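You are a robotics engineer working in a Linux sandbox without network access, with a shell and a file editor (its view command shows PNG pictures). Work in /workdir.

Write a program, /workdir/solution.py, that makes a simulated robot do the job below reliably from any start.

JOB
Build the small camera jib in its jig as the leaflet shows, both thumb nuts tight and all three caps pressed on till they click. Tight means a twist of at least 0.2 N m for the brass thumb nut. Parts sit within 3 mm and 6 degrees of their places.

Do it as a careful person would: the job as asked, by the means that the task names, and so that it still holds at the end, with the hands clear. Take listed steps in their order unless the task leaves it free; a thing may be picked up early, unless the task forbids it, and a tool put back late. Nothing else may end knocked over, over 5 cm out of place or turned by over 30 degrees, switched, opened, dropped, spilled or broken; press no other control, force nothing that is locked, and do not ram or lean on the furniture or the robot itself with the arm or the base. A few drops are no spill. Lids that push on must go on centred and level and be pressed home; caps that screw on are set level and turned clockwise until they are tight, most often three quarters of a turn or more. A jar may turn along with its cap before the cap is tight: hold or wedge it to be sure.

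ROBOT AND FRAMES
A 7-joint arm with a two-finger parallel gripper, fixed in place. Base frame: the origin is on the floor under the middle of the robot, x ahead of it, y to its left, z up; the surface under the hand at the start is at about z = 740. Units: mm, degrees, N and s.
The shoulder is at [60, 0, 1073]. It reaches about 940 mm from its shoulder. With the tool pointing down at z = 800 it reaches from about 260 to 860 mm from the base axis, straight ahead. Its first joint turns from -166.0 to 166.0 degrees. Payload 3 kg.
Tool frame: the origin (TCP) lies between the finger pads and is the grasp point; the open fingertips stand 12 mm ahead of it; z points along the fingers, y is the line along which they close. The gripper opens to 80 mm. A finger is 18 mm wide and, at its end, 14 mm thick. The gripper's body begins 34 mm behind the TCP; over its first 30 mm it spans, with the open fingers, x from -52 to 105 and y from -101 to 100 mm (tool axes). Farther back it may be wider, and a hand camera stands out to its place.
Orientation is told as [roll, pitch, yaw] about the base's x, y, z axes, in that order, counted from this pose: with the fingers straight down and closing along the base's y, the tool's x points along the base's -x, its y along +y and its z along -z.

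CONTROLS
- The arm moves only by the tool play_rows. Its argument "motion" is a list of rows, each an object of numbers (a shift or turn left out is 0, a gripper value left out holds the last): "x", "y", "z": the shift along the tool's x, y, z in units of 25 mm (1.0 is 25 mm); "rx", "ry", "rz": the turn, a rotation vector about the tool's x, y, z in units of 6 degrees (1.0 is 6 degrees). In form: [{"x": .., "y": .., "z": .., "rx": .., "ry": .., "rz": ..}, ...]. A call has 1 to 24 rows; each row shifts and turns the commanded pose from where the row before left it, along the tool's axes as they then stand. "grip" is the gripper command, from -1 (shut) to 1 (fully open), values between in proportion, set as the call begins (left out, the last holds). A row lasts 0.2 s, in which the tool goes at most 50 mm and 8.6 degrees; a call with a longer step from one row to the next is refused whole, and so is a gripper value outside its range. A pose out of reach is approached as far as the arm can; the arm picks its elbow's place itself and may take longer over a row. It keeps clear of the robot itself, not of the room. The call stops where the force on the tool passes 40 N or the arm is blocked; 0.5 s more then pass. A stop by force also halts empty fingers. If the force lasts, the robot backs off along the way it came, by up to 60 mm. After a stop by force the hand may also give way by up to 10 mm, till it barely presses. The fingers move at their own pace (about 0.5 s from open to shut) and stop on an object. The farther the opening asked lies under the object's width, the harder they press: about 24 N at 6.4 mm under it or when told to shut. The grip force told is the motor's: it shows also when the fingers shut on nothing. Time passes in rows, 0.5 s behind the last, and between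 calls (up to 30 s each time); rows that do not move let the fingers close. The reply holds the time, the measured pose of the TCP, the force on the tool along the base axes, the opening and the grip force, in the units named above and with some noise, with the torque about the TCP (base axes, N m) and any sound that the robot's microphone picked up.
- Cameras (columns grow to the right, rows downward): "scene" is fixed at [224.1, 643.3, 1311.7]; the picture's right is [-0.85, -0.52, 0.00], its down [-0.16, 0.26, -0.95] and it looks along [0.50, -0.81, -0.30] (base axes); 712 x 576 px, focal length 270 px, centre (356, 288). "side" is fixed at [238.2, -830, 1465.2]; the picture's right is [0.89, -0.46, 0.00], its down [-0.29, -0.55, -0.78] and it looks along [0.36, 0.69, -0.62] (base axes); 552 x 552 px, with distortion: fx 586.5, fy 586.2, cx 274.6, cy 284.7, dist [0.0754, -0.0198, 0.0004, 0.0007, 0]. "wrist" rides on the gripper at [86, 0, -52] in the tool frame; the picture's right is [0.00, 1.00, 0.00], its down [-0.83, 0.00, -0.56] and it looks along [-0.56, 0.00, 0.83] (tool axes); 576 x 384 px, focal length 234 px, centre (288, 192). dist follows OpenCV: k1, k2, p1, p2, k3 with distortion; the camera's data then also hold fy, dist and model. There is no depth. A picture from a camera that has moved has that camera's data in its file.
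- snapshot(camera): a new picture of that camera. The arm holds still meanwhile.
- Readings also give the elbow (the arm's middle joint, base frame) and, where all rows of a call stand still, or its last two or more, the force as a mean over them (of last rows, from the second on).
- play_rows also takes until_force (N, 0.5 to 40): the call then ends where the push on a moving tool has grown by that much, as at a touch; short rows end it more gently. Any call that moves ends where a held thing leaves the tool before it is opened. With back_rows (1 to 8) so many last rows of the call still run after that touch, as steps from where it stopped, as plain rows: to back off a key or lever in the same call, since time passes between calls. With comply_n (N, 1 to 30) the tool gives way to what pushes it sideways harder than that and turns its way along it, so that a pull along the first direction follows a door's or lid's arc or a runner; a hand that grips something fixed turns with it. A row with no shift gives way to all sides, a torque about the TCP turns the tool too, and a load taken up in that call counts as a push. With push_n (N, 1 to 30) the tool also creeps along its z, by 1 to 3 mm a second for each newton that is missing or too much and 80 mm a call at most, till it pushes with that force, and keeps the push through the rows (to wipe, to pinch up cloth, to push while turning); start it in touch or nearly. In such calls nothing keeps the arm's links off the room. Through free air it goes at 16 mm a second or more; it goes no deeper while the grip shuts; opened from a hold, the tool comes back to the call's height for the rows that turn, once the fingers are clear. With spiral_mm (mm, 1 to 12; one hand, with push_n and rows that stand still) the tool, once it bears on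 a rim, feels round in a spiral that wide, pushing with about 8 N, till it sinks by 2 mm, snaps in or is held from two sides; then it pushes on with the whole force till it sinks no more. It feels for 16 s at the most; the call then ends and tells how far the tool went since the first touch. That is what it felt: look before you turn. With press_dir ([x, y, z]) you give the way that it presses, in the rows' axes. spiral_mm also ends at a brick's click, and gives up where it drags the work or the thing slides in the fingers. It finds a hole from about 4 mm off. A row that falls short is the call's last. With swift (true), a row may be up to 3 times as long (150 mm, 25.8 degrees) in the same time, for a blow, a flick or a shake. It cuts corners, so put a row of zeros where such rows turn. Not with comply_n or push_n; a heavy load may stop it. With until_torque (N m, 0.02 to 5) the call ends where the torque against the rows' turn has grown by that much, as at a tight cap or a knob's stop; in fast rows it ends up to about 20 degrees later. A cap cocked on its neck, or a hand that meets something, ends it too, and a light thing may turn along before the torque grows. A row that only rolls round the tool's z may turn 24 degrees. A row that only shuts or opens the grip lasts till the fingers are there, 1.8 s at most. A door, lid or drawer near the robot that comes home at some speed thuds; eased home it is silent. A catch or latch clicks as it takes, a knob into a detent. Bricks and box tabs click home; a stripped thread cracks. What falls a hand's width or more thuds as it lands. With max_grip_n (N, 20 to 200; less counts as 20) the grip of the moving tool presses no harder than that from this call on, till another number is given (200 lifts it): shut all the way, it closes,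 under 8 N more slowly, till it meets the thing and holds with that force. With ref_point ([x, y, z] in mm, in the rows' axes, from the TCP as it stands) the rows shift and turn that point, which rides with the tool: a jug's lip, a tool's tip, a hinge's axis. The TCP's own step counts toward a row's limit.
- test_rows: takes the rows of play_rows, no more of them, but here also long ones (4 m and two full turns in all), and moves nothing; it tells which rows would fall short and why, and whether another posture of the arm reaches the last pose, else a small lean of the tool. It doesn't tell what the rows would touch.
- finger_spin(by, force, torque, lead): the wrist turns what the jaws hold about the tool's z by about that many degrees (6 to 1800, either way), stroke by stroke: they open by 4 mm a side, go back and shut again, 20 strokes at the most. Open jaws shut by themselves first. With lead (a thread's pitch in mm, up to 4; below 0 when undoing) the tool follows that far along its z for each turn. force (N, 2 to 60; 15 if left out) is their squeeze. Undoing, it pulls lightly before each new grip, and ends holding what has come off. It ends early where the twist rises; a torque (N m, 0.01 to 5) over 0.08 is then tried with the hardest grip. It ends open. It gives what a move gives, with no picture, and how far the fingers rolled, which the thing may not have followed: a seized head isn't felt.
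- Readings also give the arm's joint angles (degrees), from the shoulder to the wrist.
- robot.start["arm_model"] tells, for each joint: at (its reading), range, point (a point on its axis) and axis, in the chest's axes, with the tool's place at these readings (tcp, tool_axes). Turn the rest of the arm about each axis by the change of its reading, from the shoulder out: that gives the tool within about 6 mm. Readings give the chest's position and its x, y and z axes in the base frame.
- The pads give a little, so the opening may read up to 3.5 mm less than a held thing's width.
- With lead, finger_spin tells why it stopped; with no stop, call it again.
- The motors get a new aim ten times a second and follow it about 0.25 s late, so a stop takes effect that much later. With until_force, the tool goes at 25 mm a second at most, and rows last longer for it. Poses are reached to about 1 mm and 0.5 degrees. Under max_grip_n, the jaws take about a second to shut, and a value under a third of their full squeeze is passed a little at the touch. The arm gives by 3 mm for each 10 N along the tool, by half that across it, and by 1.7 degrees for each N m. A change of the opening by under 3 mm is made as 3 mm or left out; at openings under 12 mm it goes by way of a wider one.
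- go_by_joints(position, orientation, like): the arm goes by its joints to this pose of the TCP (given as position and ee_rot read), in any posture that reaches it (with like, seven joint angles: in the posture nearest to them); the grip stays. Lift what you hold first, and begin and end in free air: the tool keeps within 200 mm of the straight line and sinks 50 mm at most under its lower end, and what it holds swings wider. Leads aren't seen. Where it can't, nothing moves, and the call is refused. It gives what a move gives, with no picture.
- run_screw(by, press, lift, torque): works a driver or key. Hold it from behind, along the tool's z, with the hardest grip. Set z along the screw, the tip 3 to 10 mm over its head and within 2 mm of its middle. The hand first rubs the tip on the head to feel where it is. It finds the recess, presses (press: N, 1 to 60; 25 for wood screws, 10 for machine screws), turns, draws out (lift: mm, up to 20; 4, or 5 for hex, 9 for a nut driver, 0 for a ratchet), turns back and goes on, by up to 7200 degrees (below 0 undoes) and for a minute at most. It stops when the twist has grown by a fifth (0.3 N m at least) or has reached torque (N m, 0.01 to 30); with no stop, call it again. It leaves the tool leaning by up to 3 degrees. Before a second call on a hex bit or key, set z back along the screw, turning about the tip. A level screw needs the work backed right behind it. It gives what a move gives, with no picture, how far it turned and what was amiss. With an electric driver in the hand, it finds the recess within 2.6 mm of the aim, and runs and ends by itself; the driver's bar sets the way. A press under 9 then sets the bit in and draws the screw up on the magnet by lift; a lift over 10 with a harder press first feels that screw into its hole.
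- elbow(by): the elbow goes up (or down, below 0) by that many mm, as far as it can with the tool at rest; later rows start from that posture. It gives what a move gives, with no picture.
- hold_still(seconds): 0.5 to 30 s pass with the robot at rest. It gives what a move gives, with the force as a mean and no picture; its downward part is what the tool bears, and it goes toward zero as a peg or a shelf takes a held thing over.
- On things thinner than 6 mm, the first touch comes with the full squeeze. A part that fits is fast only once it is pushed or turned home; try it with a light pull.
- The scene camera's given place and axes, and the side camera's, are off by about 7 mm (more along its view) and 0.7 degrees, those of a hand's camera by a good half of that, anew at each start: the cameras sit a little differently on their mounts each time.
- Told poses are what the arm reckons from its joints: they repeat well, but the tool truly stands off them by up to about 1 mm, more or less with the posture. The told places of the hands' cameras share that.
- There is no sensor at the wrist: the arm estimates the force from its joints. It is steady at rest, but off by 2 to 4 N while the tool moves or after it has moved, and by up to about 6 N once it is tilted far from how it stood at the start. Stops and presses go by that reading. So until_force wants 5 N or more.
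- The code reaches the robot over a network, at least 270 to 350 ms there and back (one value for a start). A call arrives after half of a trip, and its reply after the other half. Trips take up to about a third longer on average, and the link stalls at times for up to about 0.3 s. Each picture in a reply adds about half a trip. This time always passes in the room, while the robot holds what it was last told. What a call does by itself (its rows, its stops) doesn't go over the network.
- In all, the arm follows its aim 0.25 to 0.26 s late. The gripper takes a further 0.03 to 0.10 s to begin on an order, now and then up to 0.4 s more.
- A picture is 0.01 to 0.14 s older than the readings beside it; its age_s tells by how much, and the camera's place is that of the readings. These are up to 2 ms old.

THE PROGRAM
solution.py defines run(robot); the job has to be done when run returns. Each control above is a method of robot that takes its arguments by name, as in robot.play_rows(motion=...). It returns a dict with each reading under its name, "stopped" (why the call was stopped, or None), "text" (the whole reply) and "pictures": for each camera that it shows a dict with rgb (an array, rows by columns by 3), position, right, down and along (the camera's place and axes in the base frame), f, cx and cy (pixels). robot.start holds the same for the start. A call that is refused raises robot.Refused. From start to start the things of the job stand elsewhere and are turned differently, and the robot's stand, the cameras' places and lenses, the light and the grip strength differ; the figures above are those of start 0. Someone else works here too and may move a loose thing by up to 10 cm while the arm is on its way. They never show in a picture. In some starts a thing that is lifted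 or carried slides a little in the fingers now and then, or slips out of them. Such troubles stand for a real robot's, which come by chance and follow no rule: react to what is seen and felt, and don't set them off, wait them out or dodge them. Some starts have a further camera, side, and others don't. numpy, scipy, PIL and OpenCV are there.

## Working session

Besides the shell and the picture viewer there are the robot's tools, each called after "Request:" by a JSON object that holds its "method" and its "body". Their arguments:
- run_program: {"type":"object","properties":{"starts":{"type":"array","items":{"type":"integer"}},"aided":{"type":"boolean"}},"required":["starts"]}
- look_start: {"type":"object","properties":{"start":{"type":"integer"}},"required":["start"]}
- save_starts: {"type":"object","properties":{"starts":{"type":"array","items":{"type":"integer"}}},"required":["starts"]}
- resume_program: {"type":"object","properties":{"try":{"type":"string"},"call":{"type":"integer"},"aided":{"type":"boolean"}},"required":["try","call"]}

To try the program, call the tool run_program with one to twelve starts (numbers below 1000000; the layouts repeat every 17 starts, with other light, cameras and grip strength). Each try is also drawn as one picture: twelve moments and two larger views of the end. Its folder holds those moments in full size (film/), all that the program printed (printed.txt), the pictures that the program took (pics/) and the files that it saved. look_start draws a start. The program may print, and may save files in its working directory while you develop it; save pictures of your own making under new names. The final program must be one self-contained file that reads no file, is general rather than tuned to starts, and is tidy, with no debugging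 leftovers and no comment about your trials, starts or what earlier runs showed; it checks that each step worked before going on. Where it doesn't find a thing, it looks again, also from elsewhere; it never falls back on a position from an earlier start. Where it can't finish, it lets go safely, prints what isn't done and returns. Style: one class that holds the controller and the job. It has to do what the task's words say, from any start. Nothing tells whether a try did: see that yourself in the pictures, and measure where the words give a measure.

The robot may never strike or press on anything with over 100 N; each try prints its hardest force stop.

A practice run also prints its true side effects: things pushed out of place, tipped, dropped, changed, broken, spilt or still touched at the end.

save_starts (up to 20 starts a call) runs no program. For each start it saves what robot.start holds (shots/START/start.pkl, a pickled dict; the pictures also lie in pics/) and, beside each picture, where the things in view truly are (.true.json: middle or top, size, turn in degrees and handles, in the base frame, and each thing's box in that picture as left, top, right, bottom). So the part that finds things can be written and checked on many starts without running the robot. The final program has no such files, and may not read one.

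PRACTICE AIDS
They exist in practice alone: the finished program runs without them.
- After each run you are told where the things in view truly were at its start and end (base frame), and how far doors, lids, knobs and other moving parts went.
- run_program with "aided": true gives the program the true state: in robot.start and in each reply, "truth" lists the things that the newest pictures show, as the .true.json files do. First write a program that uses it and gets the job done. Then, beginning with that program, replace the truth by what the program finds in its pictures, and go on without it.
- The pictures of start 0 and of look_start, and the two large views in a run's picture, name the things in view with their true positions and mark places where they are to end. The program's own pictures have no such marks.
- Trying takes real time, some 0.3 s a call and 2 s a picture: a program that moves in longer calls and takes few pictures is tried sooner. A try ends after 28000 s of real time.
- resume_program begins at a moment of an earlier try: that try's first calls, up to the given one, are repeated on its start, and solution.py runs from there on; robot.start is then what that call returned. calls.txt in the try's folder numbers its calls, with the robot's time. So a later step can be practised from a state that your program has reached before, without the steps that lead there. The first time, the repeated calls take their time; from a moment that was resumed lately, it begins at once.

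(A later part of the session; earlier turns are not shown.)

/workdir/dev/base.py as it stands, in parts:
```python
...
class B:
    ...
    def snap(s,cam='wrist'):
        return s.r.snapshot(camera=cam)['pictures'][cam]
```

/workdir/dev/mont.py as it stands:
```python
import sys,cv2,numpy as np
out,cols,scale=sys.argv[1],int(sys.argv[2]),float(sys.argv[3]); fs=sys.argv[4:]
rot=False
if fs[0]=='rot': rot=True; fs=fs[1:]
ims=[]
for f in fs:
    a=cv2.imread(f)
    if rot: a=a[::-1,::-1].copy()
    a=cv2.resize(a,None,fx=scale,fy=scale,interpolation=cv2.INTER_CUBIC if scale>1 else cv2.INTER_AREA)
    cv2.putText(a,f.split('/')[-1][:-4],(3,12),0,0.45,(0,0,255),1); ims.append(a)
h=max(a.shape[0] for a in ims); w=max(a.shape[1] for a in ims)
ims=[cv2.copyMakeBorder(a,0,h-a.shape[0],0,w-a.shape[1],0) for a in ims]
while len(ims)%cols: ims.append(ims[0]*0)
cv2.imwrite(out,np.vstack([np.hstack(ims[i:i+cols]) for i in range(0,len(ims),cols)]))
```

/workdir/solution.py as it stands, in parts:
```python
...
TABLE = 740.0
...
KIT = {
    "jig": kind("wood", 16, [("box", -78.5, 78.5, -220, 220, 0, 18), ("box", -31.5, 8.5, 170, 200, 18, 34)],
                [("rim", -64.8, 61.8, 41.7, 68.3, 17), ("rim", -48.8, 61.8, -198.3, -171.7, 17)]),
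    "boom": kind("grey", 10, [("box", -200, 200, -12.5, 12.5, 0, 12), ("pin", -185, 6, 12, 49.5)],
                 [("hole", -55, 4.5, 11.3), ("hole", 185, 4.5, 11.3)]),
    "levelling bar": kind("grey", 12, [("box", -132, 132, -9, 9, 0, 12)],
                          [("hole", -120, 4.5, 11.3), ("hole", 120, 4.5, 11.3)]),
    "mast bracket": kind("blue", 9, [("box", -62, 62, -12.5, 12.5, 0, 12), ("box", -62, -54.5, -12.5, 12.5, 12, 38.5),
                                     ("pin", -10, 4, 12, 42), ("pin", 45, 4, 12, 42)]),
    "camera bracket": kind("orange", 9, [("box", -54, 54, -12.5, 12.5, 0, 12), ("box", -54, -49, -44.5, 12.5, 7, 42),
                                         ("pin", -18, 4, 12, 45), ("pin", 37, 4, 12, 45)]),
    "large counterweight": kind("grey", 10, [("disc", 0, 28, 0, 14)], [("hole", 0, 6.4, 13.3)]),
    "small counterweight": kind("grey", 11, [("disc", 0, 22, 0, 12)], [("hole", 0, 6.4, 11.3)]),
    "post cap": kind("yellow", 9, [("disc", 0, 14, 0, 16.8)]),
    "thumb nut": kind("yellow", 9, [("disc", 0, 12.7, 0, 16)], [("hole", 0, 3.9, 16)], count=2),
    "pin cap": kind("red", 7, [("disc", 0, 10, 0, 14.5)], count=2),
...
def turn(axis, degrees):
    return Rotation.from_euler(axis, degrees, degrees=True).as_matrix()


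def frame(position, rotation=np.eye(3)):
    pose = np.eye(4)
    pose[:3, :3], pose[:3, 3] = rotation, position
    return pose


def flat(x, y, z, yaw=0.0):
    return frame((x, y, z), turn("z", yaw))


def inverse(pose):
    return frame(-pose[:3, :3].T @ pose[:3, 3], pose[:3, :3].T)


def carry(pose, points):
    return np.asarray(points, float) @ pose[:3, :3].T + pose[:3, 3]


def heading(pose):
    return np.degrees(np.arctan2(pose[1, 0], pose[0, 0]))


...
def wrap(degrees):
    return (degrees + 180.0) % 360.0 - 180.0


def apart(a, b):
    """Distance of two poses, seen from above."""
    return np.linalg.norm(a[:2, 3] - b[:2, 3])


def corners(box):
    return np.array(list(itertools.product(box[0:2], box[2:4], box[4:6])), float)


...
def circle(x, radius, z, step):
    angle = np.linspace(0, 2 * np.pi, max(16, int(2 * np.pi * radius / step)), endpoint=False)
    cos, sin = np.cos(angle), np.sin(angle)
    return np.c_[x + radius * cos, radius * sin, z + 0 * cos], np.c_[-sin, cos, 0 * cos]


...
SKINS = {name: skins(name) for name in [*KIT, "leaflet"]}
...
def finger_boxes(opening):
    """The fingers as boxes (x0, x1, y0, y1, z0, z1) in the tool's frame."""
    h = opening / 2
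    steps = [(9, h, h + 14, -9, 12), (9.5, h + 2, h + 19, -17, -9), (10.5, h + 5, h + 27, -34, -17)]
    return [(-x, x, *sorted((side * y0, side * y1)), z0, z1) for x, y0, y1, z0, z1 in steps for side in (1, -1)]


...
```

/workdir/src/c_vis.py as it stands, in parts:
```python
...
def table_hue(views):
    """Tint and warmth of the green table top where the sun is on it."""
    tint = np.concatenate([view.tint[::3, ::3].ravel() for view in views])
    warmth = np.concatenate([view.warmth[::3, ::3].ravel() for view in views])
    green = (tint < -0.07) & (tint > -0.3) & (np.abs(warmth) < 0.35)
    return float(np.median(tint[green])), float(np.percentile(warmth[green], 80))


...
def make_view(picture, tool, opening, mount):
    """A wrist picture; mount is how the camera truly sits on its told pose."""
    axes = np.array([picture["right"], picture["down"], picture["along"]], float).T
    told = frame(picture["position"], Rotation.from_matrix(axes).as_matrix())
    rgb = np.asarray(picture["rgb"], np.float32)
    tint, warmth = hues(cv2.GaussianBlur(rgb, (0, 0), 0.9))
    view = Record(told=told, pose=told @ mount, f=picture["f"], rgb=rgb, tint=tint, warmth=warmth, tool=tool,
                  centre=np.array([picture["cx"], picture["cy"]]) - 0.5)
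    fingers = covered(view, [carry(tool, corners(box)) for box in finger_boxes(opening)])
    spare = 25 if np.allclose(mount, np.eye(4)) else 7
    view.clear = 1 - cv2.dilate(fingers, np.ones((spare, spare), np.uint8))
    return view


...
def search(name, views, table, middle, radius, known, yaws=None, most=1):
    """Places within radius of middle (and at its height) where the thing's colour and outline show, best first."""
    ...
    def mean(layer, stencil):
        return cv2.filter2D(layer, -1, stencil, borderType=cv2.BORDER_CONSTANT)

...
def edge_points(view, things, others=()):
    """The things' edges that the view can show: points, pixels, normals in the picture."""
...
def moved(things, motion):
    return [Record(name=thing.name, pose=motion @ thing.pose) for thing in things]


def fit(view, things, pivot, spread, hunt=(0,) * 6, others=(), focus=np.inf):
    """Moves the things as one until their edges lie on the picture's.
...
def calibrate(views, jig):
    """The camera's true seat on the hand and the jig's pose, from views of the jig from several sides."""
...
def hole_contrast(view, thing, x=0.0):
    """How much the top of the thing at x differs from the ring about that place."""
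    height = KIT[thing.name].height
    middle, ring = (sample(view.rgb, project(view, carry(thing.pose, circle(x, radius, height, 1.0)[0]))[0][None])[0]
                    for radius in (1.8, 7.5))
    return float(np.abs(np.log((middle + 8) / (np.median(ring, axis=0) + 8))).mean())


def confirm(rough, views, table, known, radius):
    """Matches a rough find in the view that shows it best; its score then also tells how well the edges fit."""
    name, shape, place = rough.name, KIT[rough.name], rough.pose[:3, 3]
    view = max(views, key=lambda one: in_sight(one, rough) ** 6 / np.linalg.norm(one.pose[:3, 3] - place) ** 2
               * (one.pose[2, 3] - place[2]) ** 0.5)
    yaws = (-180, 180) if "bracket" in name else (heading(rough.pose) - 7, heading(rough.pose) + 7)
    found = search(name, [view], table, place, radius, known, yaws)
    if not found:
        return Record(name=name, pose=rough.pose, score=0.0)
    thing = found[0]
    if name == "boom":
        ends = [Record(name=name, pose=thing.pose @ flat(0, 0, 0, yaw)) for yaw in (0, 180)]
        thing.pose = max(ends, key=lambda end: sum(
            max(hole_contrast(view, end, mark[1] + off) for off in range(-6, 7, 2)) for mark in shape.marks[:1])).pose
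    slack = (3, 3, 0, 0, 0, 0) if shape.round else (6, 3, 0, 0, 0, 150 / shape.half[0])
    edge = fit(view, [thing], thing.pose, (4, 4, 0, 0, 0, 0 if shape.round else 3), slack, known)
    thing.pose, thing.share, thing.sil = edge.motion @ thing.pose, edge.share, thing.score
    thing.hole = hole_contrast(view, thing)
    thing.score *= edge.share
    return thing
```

```bash
cd /workdir && python3 - <<'E'
p='src/c_vis.py'; s=open(p).read()
a=s.index('    thing.pose, thing.share, thing.sil')
s=s[:a]+'''    thing.pose = edge.motion @ thing.pose
    thing.score *= edge.share
    if shape.round and (hole_contrast(view, thing) > 0.17) != bool(shape.marks):
        thing.score *= 0.4
    return thing


def find(name, views, table, middle, radius, known, count=1):
    """Up to count sure finds of a part, best first."""
    spare = 3 if KIT[name].round else 0
    found = [confirm(rough, views, table, known, 60 if "bracket" in name else 20)
             for rough in search(name, views, table, middle, radius, known, most=2 * count - 1 + spare)]
    kept = []
    for thing in sorted(found, key=lambda one: -one.score):
        if thing.score > 0.33 and all(apart(thing.pose, other.pose) > 15 for other in kept):
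            kept.append(thing)
    return kept[:count]
'''
open(p,'w').write(s)
E
cat > src/d_hand.py <<'E'


# ---------------------------------------------------------------- the hand

SHOULDER = np.array([60.0, 0.0, 1073.0])
CAMERA = np.array([86.0, 0.0, -52.0])
SIGHT = np.array([-0.563, 0.0, 0.8265])
HAND_BOXES = [(-20, 20, -102, 102, -64, -34), (-32, 32, -102, 102, -150, -64), (72, 112, -14, 14, -85, -44),
              (-52, -20, -45, 45, -110, -45), (-50, 72, -50, 50, -290, -85)]


def hand(position, yaw, lean=0.0):
    """A tool pose with the fingers down; lean swings their tips away from the camera's side."""
    return frame(position, turn("z", yaw) @ turn("y", -lean) @ np.diag([-1.0, 1.0, -1.0]))


def lifted(pose, by):
    return flat(0, 0, by) @ pose


def bearing(point):
    return np.degrees(np.arctan2(point[1] - SHOULDER[1], point[0] - SHOULDER[0]))


def wrist_yaw(tool):
    """The hand's yaw, counted so that it never passes through the last joint's stop."""
    middle = bearing(tool[:3, 3]) + 45
    return middle + wrap(np.degrees(np.arctan2(-tool[0, 1], tool[1, 1])) - middle)


def in_reach(tool, spare=0.0):
    way = SHOULDER - carry(tool, (0, 0, -207))
    along = way @ tool[:3, 2]
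    span = np.hypot(along, np.sqrt(way @ way - along ** 2) - 88)
    return 300 < span < 712 - spare and -100 < wrist_yaw(tool) - bearing(tool[:3, 3]) < 190


def between(start, goal, step, swing):
    """Poses from start (left out) to goal, at most step and swing apart."""
    yaws = wrist_yaw(start), wrist_yaw(goal)
    first, last = (turn("z", -yaw) @ pose[:3, :3] for yaw, pose in zip(yaws, (start, goal)))
    tilt = Rotation.from_matrix(last @ first.T).as_rotvec()
    angle = np.hypot(yaws[1] - yaws[0], np.degrees(np.linalg.norm(tilt)))
    count = int(np.ceil(max(np.linalg.norm(goal[:3, 3] - start[:3, 3]) / step, angle / swing, 1)))
    return [frame(start[:3, 3] + part * (goal[:3, 3] - start[:3, 3]),
                  turn("z", yaws[0] + part * (yaws[1] - yaws[0])) @ Rotation.from_rotvec(part * tilt).as_matrix() @ first)
            for part in np.arange(1, count + 1) / count]


def row(start, goal):
    step = inverse(start) @ goal
    values = [*step[:3, 3] / 25, *Rotation.from_matrix(step[:3, :3]).as_rotvec(degrees=True) / 6]
    return dict(zip(("x", "y", "z", "rx", "ry", "rz"), map(float, values)))


def cloud(things):
    return np.vstack([carry(thing.pose, skin) for thing in things for skin in SKINS[thing.name]] + [np.zeros((1, 3))])


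def gap(solids, pose, points):
    """The least distance between the points and solids that stand in pose's frame."""
    points = carry(inverse(pose), points[((points[:, :2] - pose[:2, 3]) ** 2).sum(1) < 260 ** 2])
    least = 99.0
    for form, *size in solids if len(points) else ():
        if form == "box":
            out = np.maximum(np.array(size[0::2]) - points, points - size[1::2])
        else:
            out = np.c_[np.hypot(points[:, 0] - size[0], points[:, 1]) - size[1],
                        np.maximum(size[2] - points[:, 2], points[:, 2] - size[3])]
        least = min(least, (np.sqrt((np.maximum(out, 0) ** 2).sum(1)) + np.minimum(out.max(1), 0)).min())
    return least


def room(tool, opening, points):
    """Free space about the hand; the body counts as 3 mm larger than it is, and the table is in its way."""
    fingers = [("box", *box) for box in finger_boxes(opening)]
    lowest = min(carry(tool, corners(box))[:, 2].min() for box in HAND_BOXES) - TABLE
    return min(gap(fingers, tool, points), gap([("box", *box) for box in HAND_BOXES], tool, points) - 3, lowest - 3)


def grip(x, tips, width, cost=0.0, y=0.0, any_yaw=False):
    """Where a part may be held: tips is the fingertips' height over its foot."""
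    return Record(x=x, y=y, tips=tips, width=width, cost=cost, any_yaw=any_yaw)


GRIPS = {name: [grip(0, tips, 2 * KIT[name].half[0], any_yaw=True)] for name, tips in (
    ("spacer", 1.8), ("thumb nut", 4.0), ("pin cap", 3.5), ("post cap", 4.0),
    ("large counterweight", 2.5), ("small counterweight", 2.5))}
GRIPS["boom"] = [grip(-15 + off, 3, 25, abs(off) / 2) for off in (0, -12, 12, -30, 30)]
GRIPS["levelling bar"] = [grip(off, 3.5, 18, abs(off) / 3) for off in (0, -15, 15, -30, 30, -50, 50)]
GRIPS["mast bracket"] = [grip(-8, 6, 25), grip(-28, 6, 25, 6), grip(-10, 22, 8, 12, any_yaw=True), grip(-58, 22, 25, 25)]
GRIPS["camera bracket"] = [grip(-12, 6, 25), grip(-28, 6, 25, 6), grip(5, 6, 25, 6), grip(-18, 22, 8, 12, any_yaw=True),
                           grip(-51.5, 22, 57, 25, y=-16)]


def holding(pose, hold, yaw, lean):
    """The tool's pose when it has the part in that hold."""
    rise = hold.tips + 12 * np.cos(np.radians(lean)) + 9 * abs(np.sin(np.radians(lean)))
    return hand(carry(pose, (hold.x, hold.y, rise)), yaw, lean)
E
cat > src/e_job.py <<'E'


# ---------------------------------------------------------------- the job

class Trouble(Exception):
    """A step did not go as planned."""


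class JibBuilder:
    """Moves the arm, keeps a map of the bench and works through the leaflet's steps."""

    def __init__(self, robot):
        self.robot = robot
        self.reading = robot.start
        self.mount = np.eye(4)
        self.table = None
        self.jig = None
        self.fixed = []
        self.loose = []
        self.held = None
        self.in_hand = None

    # ------------------------------------------------------------ moving

    @property
    def tool(self):
        rotation = Rotation.from_euler("xyz", self.reading["ee_rot"], degrees=True).as_matrix()
        return frame(self.reading["position"], rotation @ np.diag([-1.0, 1.0, -1.0]))

    @property
    def opening(self):
        return self.reading["grip_width"]

    def play(self, rows, **options):
        self.reading = self.robot.play_rows(motion=rows, **options)
        DEV.reply(self, options)  #dev
        return self.reading["stopped"]

    def follow(self, poses, **options):
        """Goes through the poses, one a row; tells why it was stopped, if it was."""
        for first in range(0, len(poses), 24):
            part = poses[first:first + 24]
            if self.play([row(a, b) for a, b in zip([self.tool] + part, part)], **options):
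                break
        return self.reading["stopped"]

    def move(self, goal, step=20.0, **options):
        return self.follow(between(self.tool, goal, step, 7.0), **options)

    def settle(self, goal):
        """Takes out what is left of the error after a move."""
        for _ in range(3):
            miss = inverse(self.tool) @ goal
            DEV.log("   miss", miss[:3, 3], Rotation.from_matrix(miss[:3, :3]).as_rotvec(degrees=True))  #dev
            if np.linalg.norm(miss[:3, 3]) < 0.4 and Rotation.from_matrix(miss[:3, :3]).magnitude() < np.radians(0.15):
                return
            self.move(goal)

    def set_jaws(self, opening):
        self.play([{"x": 0.0}], grip=float(np.clip(opening / 40 - 1, -1, 1)))

    def obstacles(self, but=None):
        return cloud([thing for thing in self.fixed + self.loose if thing is not but and thing is not self.held])

    def is_clear(self, tool, points):
        if self.held and gap(KIT[self.held.name].solids, tool @ self.in_hand, points) < 7:
            return False
        return in_reach(tool, -4) and room(tool, self.opening, points) > 7

    def route(self, goal):
        """The lowest clear way to the goal: up, across and down."""
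        start, points = self.tool, self.obstacles()
        under = start[2, 3] - (start @ self.in_hand)[2, 3] if self.held else 15
        level = max(start[2, 3], goal[2, 3], TABLE + 58 + under)
        for rise, pull in sorted(itertools.product((0, 15, 30, 50, 80, 120), (0, 50, 100, 170)), key=sum):
            ends = [lifted(pose, level + rise - pose[2, 3]) for pose in (start, goal)]
            inward = [frame(-pull * turn("z", bearing(pose[:3, 3]))[:, 0]) @ pose for pose in ends]
            way = [ends[0], *(inward if pull else []), ends[1]]
            if all(self.is_clear(pose, points) for a, b in zip(way, way[1:]) for pose in between(a, b, 20, 8)):
                return way + [goal]
        raise Trouble("there is no clear way")

    def travel(self, goal, **options):
        poses, last = [], self.tool
        for corner in self.route(goal):
            if not np.allclose(corner, last, atol=0.01):
                poses += between(last, corner, 40.0 if apart(last, corner) > 1 else 25.0, 7.5) + [corner]
            last = corner
        if poses and self.follow(poses[:-1], **options):
            raise Trouble(f"the arm was stopped on its way ({self.reading['stopped']})")
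        if np.linalg.norm(self.tool[:3, 3] - goal[:3, 3]) > 6:
            raise Trouble("the arm fell short")

    # ------------------------------------------------------------ looking

    def look(self):
        picture = self.robot.snapshot(camera="wrist")["pictures"]["wrist"]
        DEV.calls += 1  #dev
        return make_view(picture, self.tool, self.opening, self.mount)

    def look_from(self, pose):
        self.travel(pose)
        return self.look()

    def look_at(self, point, distance, yaw):
        """A view of the point from the pose, as near to yaw and upright as may be, that is free and in reach."""
        points = self.obstacles()
        choices = itertools.product(range(-180, 180, 15), (0, -12, 12, -24, 24), (1.0, 1.25, 1.6))
        for off, lean, scale in sorted(choices, key=lambda c: abs(c[0]) + 2 * abs(c[1]) + 150 * c[2]):
            pose = hand((0, 0, 0), yaw + off, lean)
            pose[:3, 3] = point - carry(pose, CAMERA + scale * distance * SIGHT)
            if pose[2, 3] > TABLE + 75 and in_reach(pose, 5) and room(pose, 80, points) > 15:
                return self.look_from(pose)
        raise Trouble("there is no place to look from")

    def survey(self, shift=0.0):
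        """Pictures of the whole bench."""
        fan = [(25, 480, 950, -20), (-8, 480, 950, -20), (-42, 480, 950, -20),
               (-36, 690, 930, -5), (-10, 640, 930, -12), (16, 690, 930, -5)]
        self.set_jaws(80)
        return [self.look_from(hand((*(SHOULDER + turn("z", angle + shift) @ (out, 0, 0))[:2], height), angle + shift, lean))
                for angle, out, height, lean in fan]

    def find_jig(self):
        """Finds the jig and the leaflet, and learns from the jig how the camera sits. Gives the views."""
        for shift in (0, 15, -15):
            views = self.survey(shift)
            self.table = table_hue(views)
            for rough in search("jig", views, self.table, (650, -100, TABLE), 400, []):
                sides = [(-50, 160, 90, 0), (-50, 160, 0, 0), (-50, 160, -90, 0), (-70, 150, 0, -22), (-30, 180, 0, 22)]
                about = [self.look_from(hand(carry(rough.pose, (x, 0, z)), heading(rough.pose) + yaw, lean))
                         for x, z, yaw, lean in sides]
                result = calibrate(about + [views[4]], rough)
                if result.used >= 4:
                    self.mount, self.jig = result.mount, Record(name="jig", pose=result.pose)
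                    for view in views + about:
                        view.pose = view.told @ self.mount
                    behind = carry(self.jig.pose, (150, 30, 0))
                    yaws = heading(self.jig.pose) + np.array([-45, 45])
                    self.fixed = [self.jig] + search("leaflet", views + about, self.table, behind, 250, [self.jig], tuple(yaws))
                    DEV.log("jig", [(t.name, t.pose[:3, 3], heading(t.pose)) for t in self.fixed])  #dev
                    return views + about
        raise Trouble("the jig was not found")

    def map_parts(self, views):
        """Finds all parts that are not mounted yet."""
        self.loose = []
        for name in list(KIT)[1:]:
            count = KIT[name].count - sum(thing.name == name for thing in self.fixed)
            if count:
                self.loose += find(name, views, self.table, (660, -130, TABLE), 520, self.fixed + self.loose, count)
        DEV.things(self.loose)  #dev

    def others(self, thing):
        return [other for other in self.fixed + self.loose if other is not thing]

    def inspect(self, thing):
        """Measures a loose part from close by, and follows it if it has been moved."""
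        shape = KIT[thing.name]
        place = thing.pose[:3, 3].copy()
        yaw = bearing(place)
        if shape.half[0] > 100:
            yaw += wrap(2 * (heading(thing.pose) + 90 - yaw)) / 2
        distance = 150 + 0.45 * shape.half[0]
        self.set_jaws(80)
        for far, radius in ((distance, 12), (distance + 130, 125)):
            view = self.look_at(place + (0, 0, shape.height / 2), far, yaw)
            for found in find(thing.name, [view], self.table, place, radius, self.others(thing)):
                DEV.log("  seen", thing.name, found.pose[:3, 3], heading(found.pose), found.score, "was", place)  #dev
                thing.pose = found.pose
                return self.inspect(thing) if far > distance else None
        raise Trouble(f"the {thing.name} is not where it was")

    # ------------------------------------------------------------ gripping

    def best_hold(self, thing, target, leans):
        """The best way to take the part and to set it down at target: grip, poses and opening."""
        points, plans = self.obstacles(but=thing), []
        shape = KIT[thing.name]

        def best(pose, hold, yaws, lean, spares):
            options = []
            for yaw in yaws:
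                tool = holding(pose, hold, yaw, lean)
                if in_reach(tool) and in_reach(lifted(tool, 60), -3):
                    for spare in spares:
                        free = min(room(tool, hold.width + spare, points),
                                   3 + room(tool, hold.width + spare, cloud([Record(name=thing.name, pose=pose)])))
                        if free > 1.5:
                            cost = abs(wrist_yaw(tool) - bearing(tool[:3, 3])) / 15 + 1.5 * max(0, 8 - free) - spare / 3
                            options.append(Record(cost=cost, tool=tool, opening=hold.width + spare))
                            if free > 8:
                                break
            return min(options, key=lambda option: option.cost, default=None)

        for hold, lean in itertools.product(GRIPS[thing.name], leans):
            if any(plan.cost < hold.cost + abs(lean) / 2 - 8 for plan in plans):
                continue
            offs = np.arange(0, 360, 15) if hold.any_yaw else (0, 180)
            for some in [offs] if shape.round else [[off] for off in offs]:
                take = best(thing.pose, hold, heading(thing.pose) + np.array(some), lean, (16, 10, 6))
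                put = take and best(target, hold, heading(target) + np.array(some), lean, (8,))
                if put:
                    plans.append(Record(cost=take.cost + put.cost + hold.cost + abs(lean) / 2, hold=hold, lean=lean,
                                        take=take, put=put))
        return min(plans, key=lambda plan: plan.cost, default=None)

    def pick(self, thing, plan):
        DEV.log("  pick", thing.name, vars(plan.hold), "lean", plan.lean, "yaw", wrist_yaw(plan.take.tool), wrist_yaw(plan.put.tool), "open", plan.take.opening, "cost", plan.cost)  #dev
        goal = plan.take.tool
        above = lifted(goal, max(25, max(solid[-1] for solid in KIT[thing.name].solids) - plan.hold.tips + 5))
        self.travel(above)
        self.set_jaws(plan.take.opening)
        self.settle(above)
        if self.move(goal, 5, until_force=10):
            self.move(above)
            raise Trouble(f"the fingers met something on the way to the {thing.name}")
        self.set_jaws(0)
        if not -4.5 < self.opening - plan.hold.width < 2:
            self.set_jaws(plan.take.opening)
            self.move(above)
            raise Trouble(f"the {thing.name} is not in the fingers")
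        pose = flat(*thing.pose[:3, 3], wrist_yaw(self.tool)) if KIT[thing.name].round else thing.pose
        self.held, self.in_hand = thing, inverse(self.tool) @ pose
        # The pads centre the part and turn it square to themselves.
        planned = inverse(goal) @ (flat(*thing.pose[:3, 3], wrist_yaw(goal)) if KIT[thing.name].round else thing.pose)
        self.in_hand[1, 3] = planned[1, 3]
        self.in_hand[:3, :3] = planned[:3, :3]

    def measure_hold(self, view):
        """Updates how the part sits in the fingers."""
        thing = Record(name=self.held.name, pose=self.tool @ self.in_hand)
        result = fit(view, [thing], self.tool, (3, 0.3, 3, 0.3, 2, 0.3), (5, 0, 5, 0, 4, 0), focus=60)
        DEV.log("  hold", result.change, result.share)  #dev
        DEV.overlay(view, moved([thing], result.motion) + self.fixed[:1] + self.fixed[2:])  #dev
        if result.share > 0.45:
            self.in_hand = inverse(self.tool) @ result.motion @ thing.pose
        return result

    def release(self, opening):
        self.held.pose = self.tool @ self.in_hand
        self.held = None
        self.set_jaws(opening)
        self.move(lifted(self.tool, 40), 15)

    def take(self, thing, target, leans):
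        """Picks the part up so that it can be set down at target; gives the plan."""
        self.inspect(thing)
        plan = self.best_hold(thing, target, leans)
        if not plan:
            raise Trouble(f"the {thing.name} cannot be gripped")
        self.pick(thing, plan)
        return plan

    def put_on(self, thing, target, anchors, top, leans=(0, 6, 12)):
        """Sets the part on target, which lies below the height top of the pins or the rim that guide it."""
        plan = self.take(thing, target, leans)
        if KIT[thing.name].round:
            target = flat(*target[:3, 3], wrist_yaw(plan.put.tool))
        clear = top - target[2, 3] + 7
        self.travel(lifted(target, clear) @ inverse(self.in_hand))
        view = self.look()
        self.measure_hold(view)
        held = Record(name=thing.name, pose=self.tool @ self.in_hand)
        local = fit(view, anchors, target, (1, 1, 0.3, 0, 0, 0.1), (2, 2, 0, 0, 0, 0), self.others(thing) + [held], 60)
        DEV.log("  local", local.change, local.share)  #dev
        goal = target @ inverse(self.in_hand)
        self.settle(lifted(goal, clear))
        self.move(lifted(goal, -1), 4, until_force=10)
        DEV.log("  down", (self.tool @ self.in_hand)[:3, 3] - target[:3, 3])  #dev
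        return plan

    def check(self, thing, target):
        view = self.look_at(target[:3, 3] + (0, 0, 8), 150 + 0.45 * KIT[thing.name].half[0], bearing(target[:3, 3]))
        model = Record(name=thing.name, pose=target)
        result = fit(view, [model], target, (2, 2, 2, 1, 1, 1), (3, 3, 4, 0, 0, 0), self.others(thing))
        DEV.log("  check", thing.name, result.change, result.share)  #dev
        DEV.overlay(view, moved([model], result.motion), self.others(thing))  #dev
        return result

    def nearest(self, name):
        return min((thing for thing in self.loose if thing.name == name), key=lambda thing: apart(thing.pose, self.tool))

    def mounted(self, name):
        return next(thing for thing in self.fixed if thing.name == name)

    def mount_part(self, name, target, anchors, top):
        thing = self.nearest(name)
        plan = self.put_on(thing, target, anchors, top)
        if name == "thumb nut":
            self.reading = self.robot.finger_spin(by=1440, force=15, torque=0.3, lead=1.25)
            DEV.reply(self, {}, True)  #dev
        elif "cap" in name:
            self.move(lifted(self.tool, -12), 2, until_force=32)
            DEV.log("  pressed", (self.tool @ self.in_hand)[:3, 3] - target[:3, 3], self.reading["text"])  #dev
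        self.release(plan.put.opening)
        self.set_jaws(80)
        result = self.check(thing, target)
        thing.pose = flat(*(result.motion @ target)[:2, 3], target[2, 3], heading(result.motion @ target))
        self.loose.remove(thing)
        self.fixed.append(thing)

    def steps(self):
        jig = self.jig.pose
        yield "mast bracket", jig @ flat(-1.5, 55, 14), [self.jig], TABLE + 18
        yield "camera bracket", jig @ flat(6.5, -185, 14), [self.jig], TABLE + 18
        mast, cam = self.mounted("mast bracket"), self.mounted("camera bracket")
        pins = [[carry(bracket.pose, (solid[1], 0, solid[4])) for solid in KIT[bracket.name].solids[2:]] for bracket in (mast, cam)]
        for bracket, pair in zip((mast, cam), pins):
            for pin in pair[::-1]:
                yield "spacer", flat(*pin[:2], TABLE + 26), [bracket], pin[2]
        for name, a, b in zip(("boom", "levelling bar"), *pins):
            holes = [mark[1] for mark in KIT[name].marks]
            pose = flat(*(a + b)[:2] / 2, TABLE + 34, np.degrees(np.arctan2(*(b - a)[1::-1]))) @ flat(-np.mean(holes), 0, 0)
            yield name, pose, [mast, cam], b[2]
        for name, bracket, pair in zip(("thumb nut", "pin cap"), (mast, cam), pins):
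            for pin in pair[::-1]:
                yield name, flat(*pin[:2], TABLE + 46), [bracket], pin[2]
        boom = self.mounted("boom")
        post = carry(boom.pose, (-185, 0, 49.5))
        for name, height in (("large counterweight", 46), ("small counterweight", 60), ("post cap", 72)):
            yield name, flat(*post[:2], TABLE + height), [boom], post[2]

    def build(self):
        if not DEV.resume(self):  #dev
            self.map_parts(self.find_jig())
        for number, step in enumerate(self.steps()):
            if DEV.skip(self, number, step):  #dev
                continue  #dev
            self.mount_part(*step)


def run(robot):
    JibBuilder(robot).build()
E
cat > src/y_dev.py <<'E'


import pickle, os, glob, json
np.set_printoptions(precision=2, suppress=True, linewidth=220)


class Dev:
    calls = 0
    first = 0
    pics = 0
    verbose = True
    until = 99
    state = None

    def log(self, *a):
        print(f"[{self.calls}]", *[round(float(x), 2) if isinstance(x, (float, np.floating)) else x for x in a])

    def reply(self, b, options, full=False):
        self.calls += 1
        r = b.reading
        extra = {k: v for k, v in r.items() if k not in ("position", "ee_rot", "ft_force", "torque", "grip_width", "grip_force",
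                 "joint angles", "stopped", "text", "time_s", "elbow", "chest position", "chest axes", "pictures", "truth")}
        if self.verbose or r["stopped"] or extra:
            self.log("    >", options, r["position"], r["ee_rot"], "F", r["ft_force"], "T", r["torque"], "w", r["grip_width"], r["grip_force"], r["stopped"], extra or "")
        if full:
            self.log(r["text"])

    def things(self, things):
        self.log("map", "; ".join(f"{t.name} {t.pose[0, 3]:.0f},{t.pose[1, 3]:.0f} {heading(t.pose):.0f} s{t.score:.2f}" for t in things))

    def overlay(self, view, things, others=(), S=2):
        a = cv2.resize((255 * (view.rgb / 255.) ** .7).astype("u1"), None, fx=S, fy=S, interpolation=cv2.INTER_CUBIC)[:, :, ::-1].copy()
        for p in edge_points(view, things, others)[1]:
            cv2.circle(a, tuple(np.round((p + .5) * S - .5).astype(int)), 1, (255, 0, 255), -1)
        cv2.imwrite(f"ov_{self.calls:03d}.jpg", a[::-1, ::-1])

    def resume(self, b):
        if not self.state:
            return False
        self.calls, self.first, data = pickle.loads(self.state)
        vars(b).update(data)
        return True

    def skip(self, b, number, step):
        if number < self.first or number >= self.until:
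            return True
        data = {k: v for k, v in vars(b).items() if k not in ("robot", "reading")}
        pickle.dump((self.calls, number, data), open(f"state_{number:02d}_call{self.calls}.pkl", "wb"))
        self.log("STEP", number, step[0], "t", b.reading["time_s"])
        return False


DEV = Dev()
E
cat > dev/build.sh <<'E'
#!/bin/sh
# build.sh [until] [state.pkl] : development build
cd /workdir && cat src/[a-y]_*.py > solution.py
[ -n "$1" ] && echo "DEV.until = $1" >> solution.py
[ -n "$2" ] && python3 -c "import sys;print('DEV.state =',open(sys.argv[1],'rb').read())" "$2" >> solution.py
python3 -c "import ast;ast.parse(open('/workdir/solution.py').read())"
E
dev/build.sh && python3 -c "import solution"
```

```text
(no output)
```

Request:
{"method": "run_program", "body": {"starts": [0]}}

```text
start 0: the program crashed; ended at 149 s after 86 calls; force stops 0; side effects: none; picture: runs/007_start0/film.png
truly, at the start (base frame, mm): mast bracket middle [795.0, 184.0, 761.0], turned -88.0 degrees; camera bracket middle [801.0, -435.0, 763.0], turned -87.0 degrees; spacer middle [460.0, -314.0, 744.0], turned -64.0 degrees; spacer middle [521.0, -427.0, 744.0], turned -110.0 degrees; spacer middle [557.0, -381.0, 744.0], turned -95.0 degrees; spacer middle [640.0, -414.0, 744.0], turned -101.0 degrees; jib boom middle [543.0, -129.0, 765.0], turned -96.0 degrees; leveling bar middle [629.0, -110.0, 746.0], turned -87.0 degrees; large counterweight middle [551.0, 124.0, 747.0], turned -94.0 degrees; small counterweight middle [594.0, 259.0, 746.0], turned -59.0 degrees; brass thumb nut middle [683.0, 128.0, 748.0], turned -122.0 degrees; pin cap middle [697.0, -553.0, 747.0], turned -111.0 degrees; brass thumb nut middle [751.0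, 278.0, 748.0], turned -114.0 degrees; pin cap middle [700.0, -512.0, 747.0], turned -103.0 degrees; post cap middle [703.0, 258.0, 748.0], turned -93.0 degrees
truly, at the end (base frame, mm): mast bracket middle [748.0, -75.0, 773.0], turned -90.0 degrees; camera bracket middle [756.0, -331.0, 775.0], turned -90.0 degrees; spacer middle [460.0, -314.0, 744.0], turned -64.0 degrees; spacer middle [521.0, -427.0, 744.0], turned -110.0 degrees; spacer middle [557.0, -381.0, 744.0], turned -95.0 degrees; spacer middle [792.0, -75.0, 770.0], turned -86.0 degrees; jib boom middle [543.0, -129.0, 765.0], turned -96.0 degrees; leveling bar middle [629.0, -110.0, 746.0], turned -87.0 degrees; large counterweight middle [551.0, 124.0, 747.0], turned -94.0 degrees; small counterweight middle [594.0, 259.0, 746.0], turned -59.0 degrees; brass thumb nut middle [683.0, 128.0, 748.0], turned -122.0 degrees; pin cap middle [697.0, -553.0, 747.0], turned -111.0 degrees; brass thumb nut middle [751.0, 278.0, 748.0], turned -114.0 degrees; pin cap middle [700.0, -512.0, 747.0], turned -103.0 degrees; post cap middle [703.0, 258.0, 748.0], turned -93.0 degrees; leaflet middle [968.0, -99.0, 873.0], turned -85.0 degrees
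98  0.24  0.77 -0.05  0.14  0.  ] 0.81
[77]   local [-0.63  0.15  0.4   0.    0.    0.  ] 0.87
[77]    miss [ 2.87  0.22 -1.27] [-0.05 -0.14 -0.  ]
[78]     > {} [792.9, -75.4, 817.8] [0.0, -0.1, 0.0] F [-0.1, -1.2, -1.2] T [0.03, 0.02, 0.05] w 21.3 23.8 None {"joints allow a turn about the tool's z of": [140.0, -220.0]}
[78]    miss [-0.63 -0.37  0.03] [ 0.05 -0.04 -0.  ]
[79]     > {} [793.4, -76.5, 817.6] [0.0, 0.0, 0.0] F [0.3, 1.1, -0.9] T [-0.16, 0.06, 0.1] w 21.3 24.0 None {"joints allow a turn about the tool's z of": [140.0, -220.0]}
[79]    miss [-0.13  0.73 -0.17] [ 0.05 -0.14 -0.  ]
[80]     > {} [793.9, -75.7, 818.5] [-0.2, -0.7, -0.1] F [-0.5, 0.7, -0.6] T [-0.16, 0.02, 0.14] w 21.3 24.0 None {"joints allow a turn about the tool's z of": [140.0, -220.0]}
[81]     > {'until_force': 10} [794.0, -75.1, 779.8] [0.0, 0.0, 0.0] F [4.1, 2.0, 0.6] T [-0.15, 0.2, 0.05] w 21.3 24.1 None {"joints allow a turn about the tool's z of": [140.0, -220.0]}
[81]   down [ 0.44  0.69 -0.97]
[82]     > {'grip': -0.25} [792.4, -75.0, 778.9] [0.0, 0.0, 0.0] F [1.0, 0.0, -1.3] T [0.04, 0.17, -0.05] w 30.2 0.0 None {'mean force': [1.53, 0.57, -0.39], "joints allow a turn about the tool's z of": [140.0, -220.0]}
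[83]     > {} [792.6, -75.2, 818.9] [0.0, -0.1, 0.0] F [-0.1, 0.4, -0.1] T [-0.19, 0.0, 0.07] w 30.2 0.0 None {"joints allow a turn about the tool's z of": [140.0, -220.0]}
[84]     > {'grip': 1.0} [792.7, -75.3, 818.7] [0.0, 0.0, 0.0] F [0.0, 0.5, -0.1] T [-0.2, 0.01, 0.07] w 79.9 0.1 None {'mean force': [-0.04, 0.41, -0.09], "joints allow a turn about the tool's z of": [140.0, -220.0]}
[85]     > {} [793.0, -75.6, 850.7] [-0.1, 0.1, -6.1] F [0.0, 0.2, -0.1] T [-0.09, 0.06, 0.15] w 79.9 0.1 None {"joints allow a turn about the tool's z of": [140.0, -230.0]}
[86]   check spacer [-1.41 -0.16  0.75 -0.08 -0.33  0.  ] 0.85
Traceback (most recent call last):
  File "solution.py", line 955, in run
    JibBuilder(robot).build()
    ~~~~~~~~~~~~~~~~~~~~~~~^^
  File "solution.py", line 951, in build
    self.mount_part(*step)
    ~~~~~~~~~~~~~~~^^^^^^^
  File "solution.py", line 921, in mount_part
    self.loose.remove(thing)
    ~~~~~~~~~~~~~~~~~^^^^^^^
ValueError: The truth value of an array with more than one element is ambiguous. Use a.any() or a.all()
```

```bash
cd /workdir && sed -e 's/ {.*joints allow.*//' runs/007_start0/printed.txt | cut -c1-200 | sed -n '14,112p'; ls runs/007_start0
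```

```text
[23] map boom 544,-130 -96 s0.74; levelling bar 629,-110 -87 s0.61; mast bracket 797,184 2 s0.66; camera bracket 803,-422 3 s0.67; large counterweight 552,123 -0 s0.74; small counterweight 595,259 -0 
[23] STEP 0 mast bracket t 40.6
[24]     >
[25]     >
[26]   seen mast bracket [796.74 184.24 740.  ] 2.01 0.72 was [797.17 184.01 740.  ]
[26]   pick mast bracket {'x': -8, 'y': 0.0, 'tips': 6, 'width': 25, 'cost': 0.0, 'any_yaw': False} lean 0 yaw 2.01 0.08 open 41 cost 2.24
[27]     >
[28]     >
[28]    miss [-0.17  0.45 -0.6 ] [0.   0.   0.39]
[29]     >
[29]    miss [-0.06  0.46  0.4 ] [ 0.    0.   -0.11]
[30]     >
[30]    miss [ 0.48 -0.82  0.2 ] [ 0.   -0.1  -0.11]
[31]     >
[32]     >
[33]     >
[34]     >
[35]   hold [ 0.81 -0.15  1.5  -0.06  0.24 -0.11] 0.83
[35]   local [ 0.2  -0.04 -0.09 -0.   -0.   -0.01] 0.85
[35]    miss [-0.16  0.24 -0.69] [0.06 0.06 0.23]
[36]     >
[36]    miss [-0.26  0.14 -0.79] [ 0.06 -0.04  0.23]
[37]     >
[37]    miss [ 0.05 -0.06  0.31] [ 0.06 -0.04 -0.27]
[38]     >
[39]     >
[39]   down [-0.17  0.06  1.79]
[40]     >
[41]     >
[42]     >
[43]     >
[44]   check mast bracket [-0.54 -0.    0.8   0.06  0.23 -0.12] 0.95
[44] STEP 1 camera bracket t 85.8
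[45]     >
[46]     >
[47]   seen camera bracket [ 802.6  -419.46  740.  ] 3.18 0.66 was [ 803.26 -421.99  740.  ]
[47]   pick camera bracket {'x': -51.5, 'y': -16, 'tips': 22, 'width': 57, 'cost': 25, 'any_yaw': False} lean 12 yaw 3.18 0.08 open 73 cost 28.68
[48]     >
[49]     >
[49]    miss [-0.04  0.02 -0.82] [ 0.28  0.4  -0.07]
[50]     >
[50]    miss [ 0.18 -0.18  0.16] [ 0.08 -0.1  -0.08]
[51]     >
[51]    miss [ 0.26 -0.18  0.04] [ 0.08 -0.1  -0.08]
[52]     >
[53]     >
[54]     >
[55]     >
[56]   hold [ 0.09  0.44 -0.04  0.05 -2.14 -0.36] 0.66
[56]   local [ 0.48  0.24  0.01 -0.   -0.   -0.  ] 0.51
[56]    miss [-0.53 -0.01  0.62] [0.11 2.03 0.68]
[57]     >
[57]    miss [-0.39 -0.01 -0.85] [-0.14 -0.16 -0.11]
[58]     >
[58]    miss [-0.46 -0.   -0.02] [-0.14 -0.06 -0.11]
[59]     >
[60]     >
[60]   down [0.78 0.31 0.82]
[61]     >
[62]     >
[63]     >
[64]     >
[65]   check camera bracket [-0.92  0.14  0.48 -0.48  0.32  0.17] 0.84
[65] STEP 2 spacer t 116.8
[66]     >
[67]     >
[68]   seen spacer [ 641.49 -415.25  740.  ] -0.0 0.71 was [ 641.22 -415.16  740.  ]
[68]   pick spacer {'x': 0, 'y': 0.0, 'tips': 1.8, 'width': 22, 'cost': 0.0, 'any_yaw': True} lean 0 yaw -15.0 0.0 open 38 cost 1.14
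[69]     >
[70]     >
[70]    miss [-0.27 -0.29 -0.6 ] [ 0.1 -0.1 -0. ]
[71]     >
[71]    miss [-0.35 -0.17  0.6 ] [ 0.1 -0.1 -0. ]
[72]     >
[72]    miss [0.32 0.38 0.2 ] [-0.3  0.3 -0.1]
[73]     >
[74]     >
[75]     >
[76]     >
[77]   hold [-0.98  0.24  0.77 -0.05  0.14  0.  ] 0.81
[77]   local [-0.63  0.15  0.4   0.    0.    0.  ] 0.87
[77]    miss [ 2.87  0.22 -1.27] [-0.05 -0.14 -0.  ]
[78]     >
[78]    miss [-0.63 -0.37  0.03] [ 0.05 -0.04 -0.  ]
[79]     >
[79]    miss [-0.13  0.73 -0.17] [ 0.05 -0.14 -0.  ]
[80]     >
[81]     >
[81]   down [ 0.44  0.69 -0.97]
[82]     >
[83]     >
[84]     >
[85]     >
[86]   check spacer [-1.41 -0.16  0.75 -0.08 -0.33  0.  ] 0.85
Traceback (most recent call last):
calls.txt
film
film.png
ov_035.jpg
ov_044.jpg
ov_056.jpg
ov_065.jpg
ov_077.jpg
ov_086.jpg
pics
printed.txt
solution.py
state_00_call23.pkl
state_01_call44.pkl
state_02_call65.pkl
```

```bash
cd /workdir && sed -e 's/, "joints allow[^]]*\]//; s/{"joints allow[^]]*\]}//' runs/007_start0/printed.txt | cut -c1-200 | sed -n '20,50p;58,80p' | grep '>' ; python3 dev/mont.py /tmp/m1.png 2 0.85 runs/007_start0/ov_{035,044,056,077}.jpg
```

```text
[27]     > {} [788.8, 183.4, 798.5] [0.0, 0.1, 2.3] F [-0.6, -0.2, -1.4] T [-0.08, 0.09, -0.01] w 79.9 0.1 None 
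[28]     > {'grip': 0.02499999999999991} [788.6, 183.5, 798.4] [0.0, 0.0, 2.4] F [-0.2, 0.0, -0.9] T [-0.11, 0.13, 0.0] w 41.0 0.1 None {'mean force': [-0.19, 0.0, -0.98]}
[29]     > {} [788.7, 183.5, 799.4] [0.0, 0.0, 1.9] F [0.2, 1.0, -1.2] T [-0.2, 0.17, -0.01] w 41.0 0.0 None 
[30]     > {} [789.2, 184.8, 799.2] [0.0, 0.1, 1.9] F [-0.3, -1.1, -1.0] T [0.05, 0.07, 0.01] w 41.0 0.1 None 
[31]     > {} [788.3, 184.2, 798.3] [0.0, 0.0, 1.9] F [-0.6, -0.2, 0.4] T [0.07, 0.04, 0.03] w 41.0 0.1 None 
[32]     > {'until_force': 10} [788.8, 183.7, 757.9] [0.0, 0.0, 1.9] F [0.5, 0.9, 0.3] T [-0.36, 0.1, 0.03] w 41.0 0.1 None 
[33]     > {'grip': -1.0} [788.6, 183.6, 757.8] [0.0, 0.1, 1.9] F [0.1, 1.3, -0.1] T [-0.41, 0.03, 0.02] w 24.6 24.4 None {'mean force': [0.18, 0.91, 0.42]}
[34]     > {} [742.1, -75.6, 783.6] [0.0, -0.3, 0.2] F [0.2, 1.3, -1.5] T [-0.18, 0.15, 0.2] w 24.6 23.7 None 
[36]     > {} [742.0, -75.5, 783.5] [0.0, -0.2, 0.2] F [-0.2, -0.1, -2.0] T [-0.05, 0.14, 0.21] w 24.6 24.1 None 
[37]     > {} [742.3, -75.3, 784.6] [0.0, -0.2, -0.3] F [0.6, 1.1, -3.3] T [-0.23, 0.21, 0.24] w 24.6 24.2 None 
[38]     > {} [742.4, -75.4, 784.2] [0.0, -0.2, 0.2] F [1.9, 0.7, -2.8] T [-0.15, 0.33, 0.22] w 24.6 23.4 None 
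[39]     > {'until_force': 10} [741.9, -75.2, 775.0] [-0.3, -0.8, -0.2] F [-3.7, 0.0, 2.6] T [0.02, -0.08, 0.15] w 24.6 24.2 None 
[40]     > {'grip': -0.17500000000000004} [741.8, -75.2, 775.0] [-0.3, -0.8, -0.2] F [0.9, 0.7, -0.2] T [-0.1, 0.13, 0.07] w 32.4 0.0 None {'mean force': [0.76, 0.56, -0.28]}
[41]     > {} [742.4, -75.6, 812.1] [-0.5, -0.3, -0.2] F [0.6, -0.3, -0.6] T [0.06, 0.15, -0.09] w 32.4 0.0 None 
[42]     > {'grip': 1.0} [742.7, -75.4, 812.6] [-0.5, -0.4, -0.2] F [0.8, 0.2, -0.3] T [0.01, 0.2, -0.1] w 79.9 0.1 None {'mean force': [0.88, 0.21, -0.3]}
[43]     > {} [736.2, -73.8, 856.6] [0.2, 0.0, -6.2] F [0.5, -0.3, 0.8] T [0.13, 0.11, 0.02] w 79.9 0.1 None 
[45]     > {'grip': 1.0} [735.4, -74.4, 856.6] [0.2, 0.0, -6.1] F [0.3, 2.0, 0.1] T [-0.06, 0.16, 0.04] w 79.9 0.2 None {'mean force': [0.26, 2.01, 0.05]}
[46]     > {} [775.1, -406.4, 833.9] [-0.4, -11.7, -29.6] F [1.4, -0.3, 0.0] T [-0.04, 0.36, 0.11] w 79.9 0.1 None 
[52]     > {} [752.3, -438.3, 803.6] [-0.4, -12.2, 3.2] F [0.3, 0.3, 0.2] T [-0.25, 0.22, 0.08] w 72.9 0.1 None 
[53]     > {'until_force': 10} [752.2, -438.5, 775.7] [0.1, -11.9, 3.1] F [-0.6, 0.8, -0.4] T [-0.08, 0.18, -0.01] w 72.9 0.0 None 
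[54]     > {'grip': -1.0} [752.2, -438.4, 775.5] [0.1, -12.0, 3.1] F [-0.2, 0.2, -0.4] T [-0.08, 0.23, 0.0] w 57.5 23.5 None {'mean force': [-0.8, 0.64, -0.41]}
[55]     > {} [706.1, -332.0, 801.0] [0.1, -11.9, 0.4] F [-0.5, 0.1, -1.7] T [-0.08, 0.09, 0.0] w 57.5 24.1 None 
[57]     > {} [706.5, -332.0, 799.6] [0.0, -9.7, -0.4] F [1.1, 0.5, -1.4] T [-0.09, 0.11, 0.1] w 57.5 24.2 None 
[58]     > {} [706.3, -332.0, 800.4] [0.0, -9.8, -0.4] F [0.9, -0.7, -1.8] T [0.0, 0.07, 0.06] w 57.5 24.5 None 
[59]     > {} [707.4, -331.3, 801.1] [0.2, -10.1, -0.4] F [-0.9, 0.0, -2.2] T [-0.05, -0.07, 0.01] w 57.5 23.6 None 
[60]     > {'until_force': 10} [707.2, -332.0, 789.7] [0.3, -10.5, -0.1] F [0.8, 1.5, 0.4] T [-0.15, -0.35, 0.08] w 57.5 24.1 None 
[61]     > {'grip': 0.625} [706.7, -332.9, 787.9] [0.1, -10.0, 0.0] F [-0.6, 0.8, -0.4] T [-0.19, 0.0, 0.16] w 65.3 0.1 None {'mean force': [-0.34, 0.83, -0.14]}
[62]     > {} [706.6, -333.2, 827.7] [0.1, -10.0, 0.0] F [0.0, -1.4, -0.3] T [0.04, 0.18, 0.09] w 65.3 0.0 None 
[63]     > {'grip': 1.0} [706.8, -333.3, 828.2] [0.1, -10.0, 0.0] F [-0.3, -1.4, -0.6] T [0.03, 0.13, 0.1] w 79.9 0.1 None {'mean force': [-0.34, -1.32, -0.59]}
[64]     > {} [746.9, -309.7, 853.9] [-0.2, 0.4, -24.8] F [0.4, 1.3, -1.2] T [-0.22, 0.1, 0.31] w 79.9 0.0 None 
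[66]     > {'grip': 1.0} [747.0, -309.9, 853.9] [-0.2, 0.3, -24.5] F [-0.8, 2.0, -0.3] T [-0.3, -0.04, 0.31] w 79.9 0.1 None {'mean force': [-0.85, 1.98, -0.32]}
[67]     > {} [640.8, -415.4, 819.7] [0.2, 0.0, -35.4] F [0.2, 1.1, 0.0] T [-0.18, 0.16, 0.22] w 79.9 0.0 None 
```

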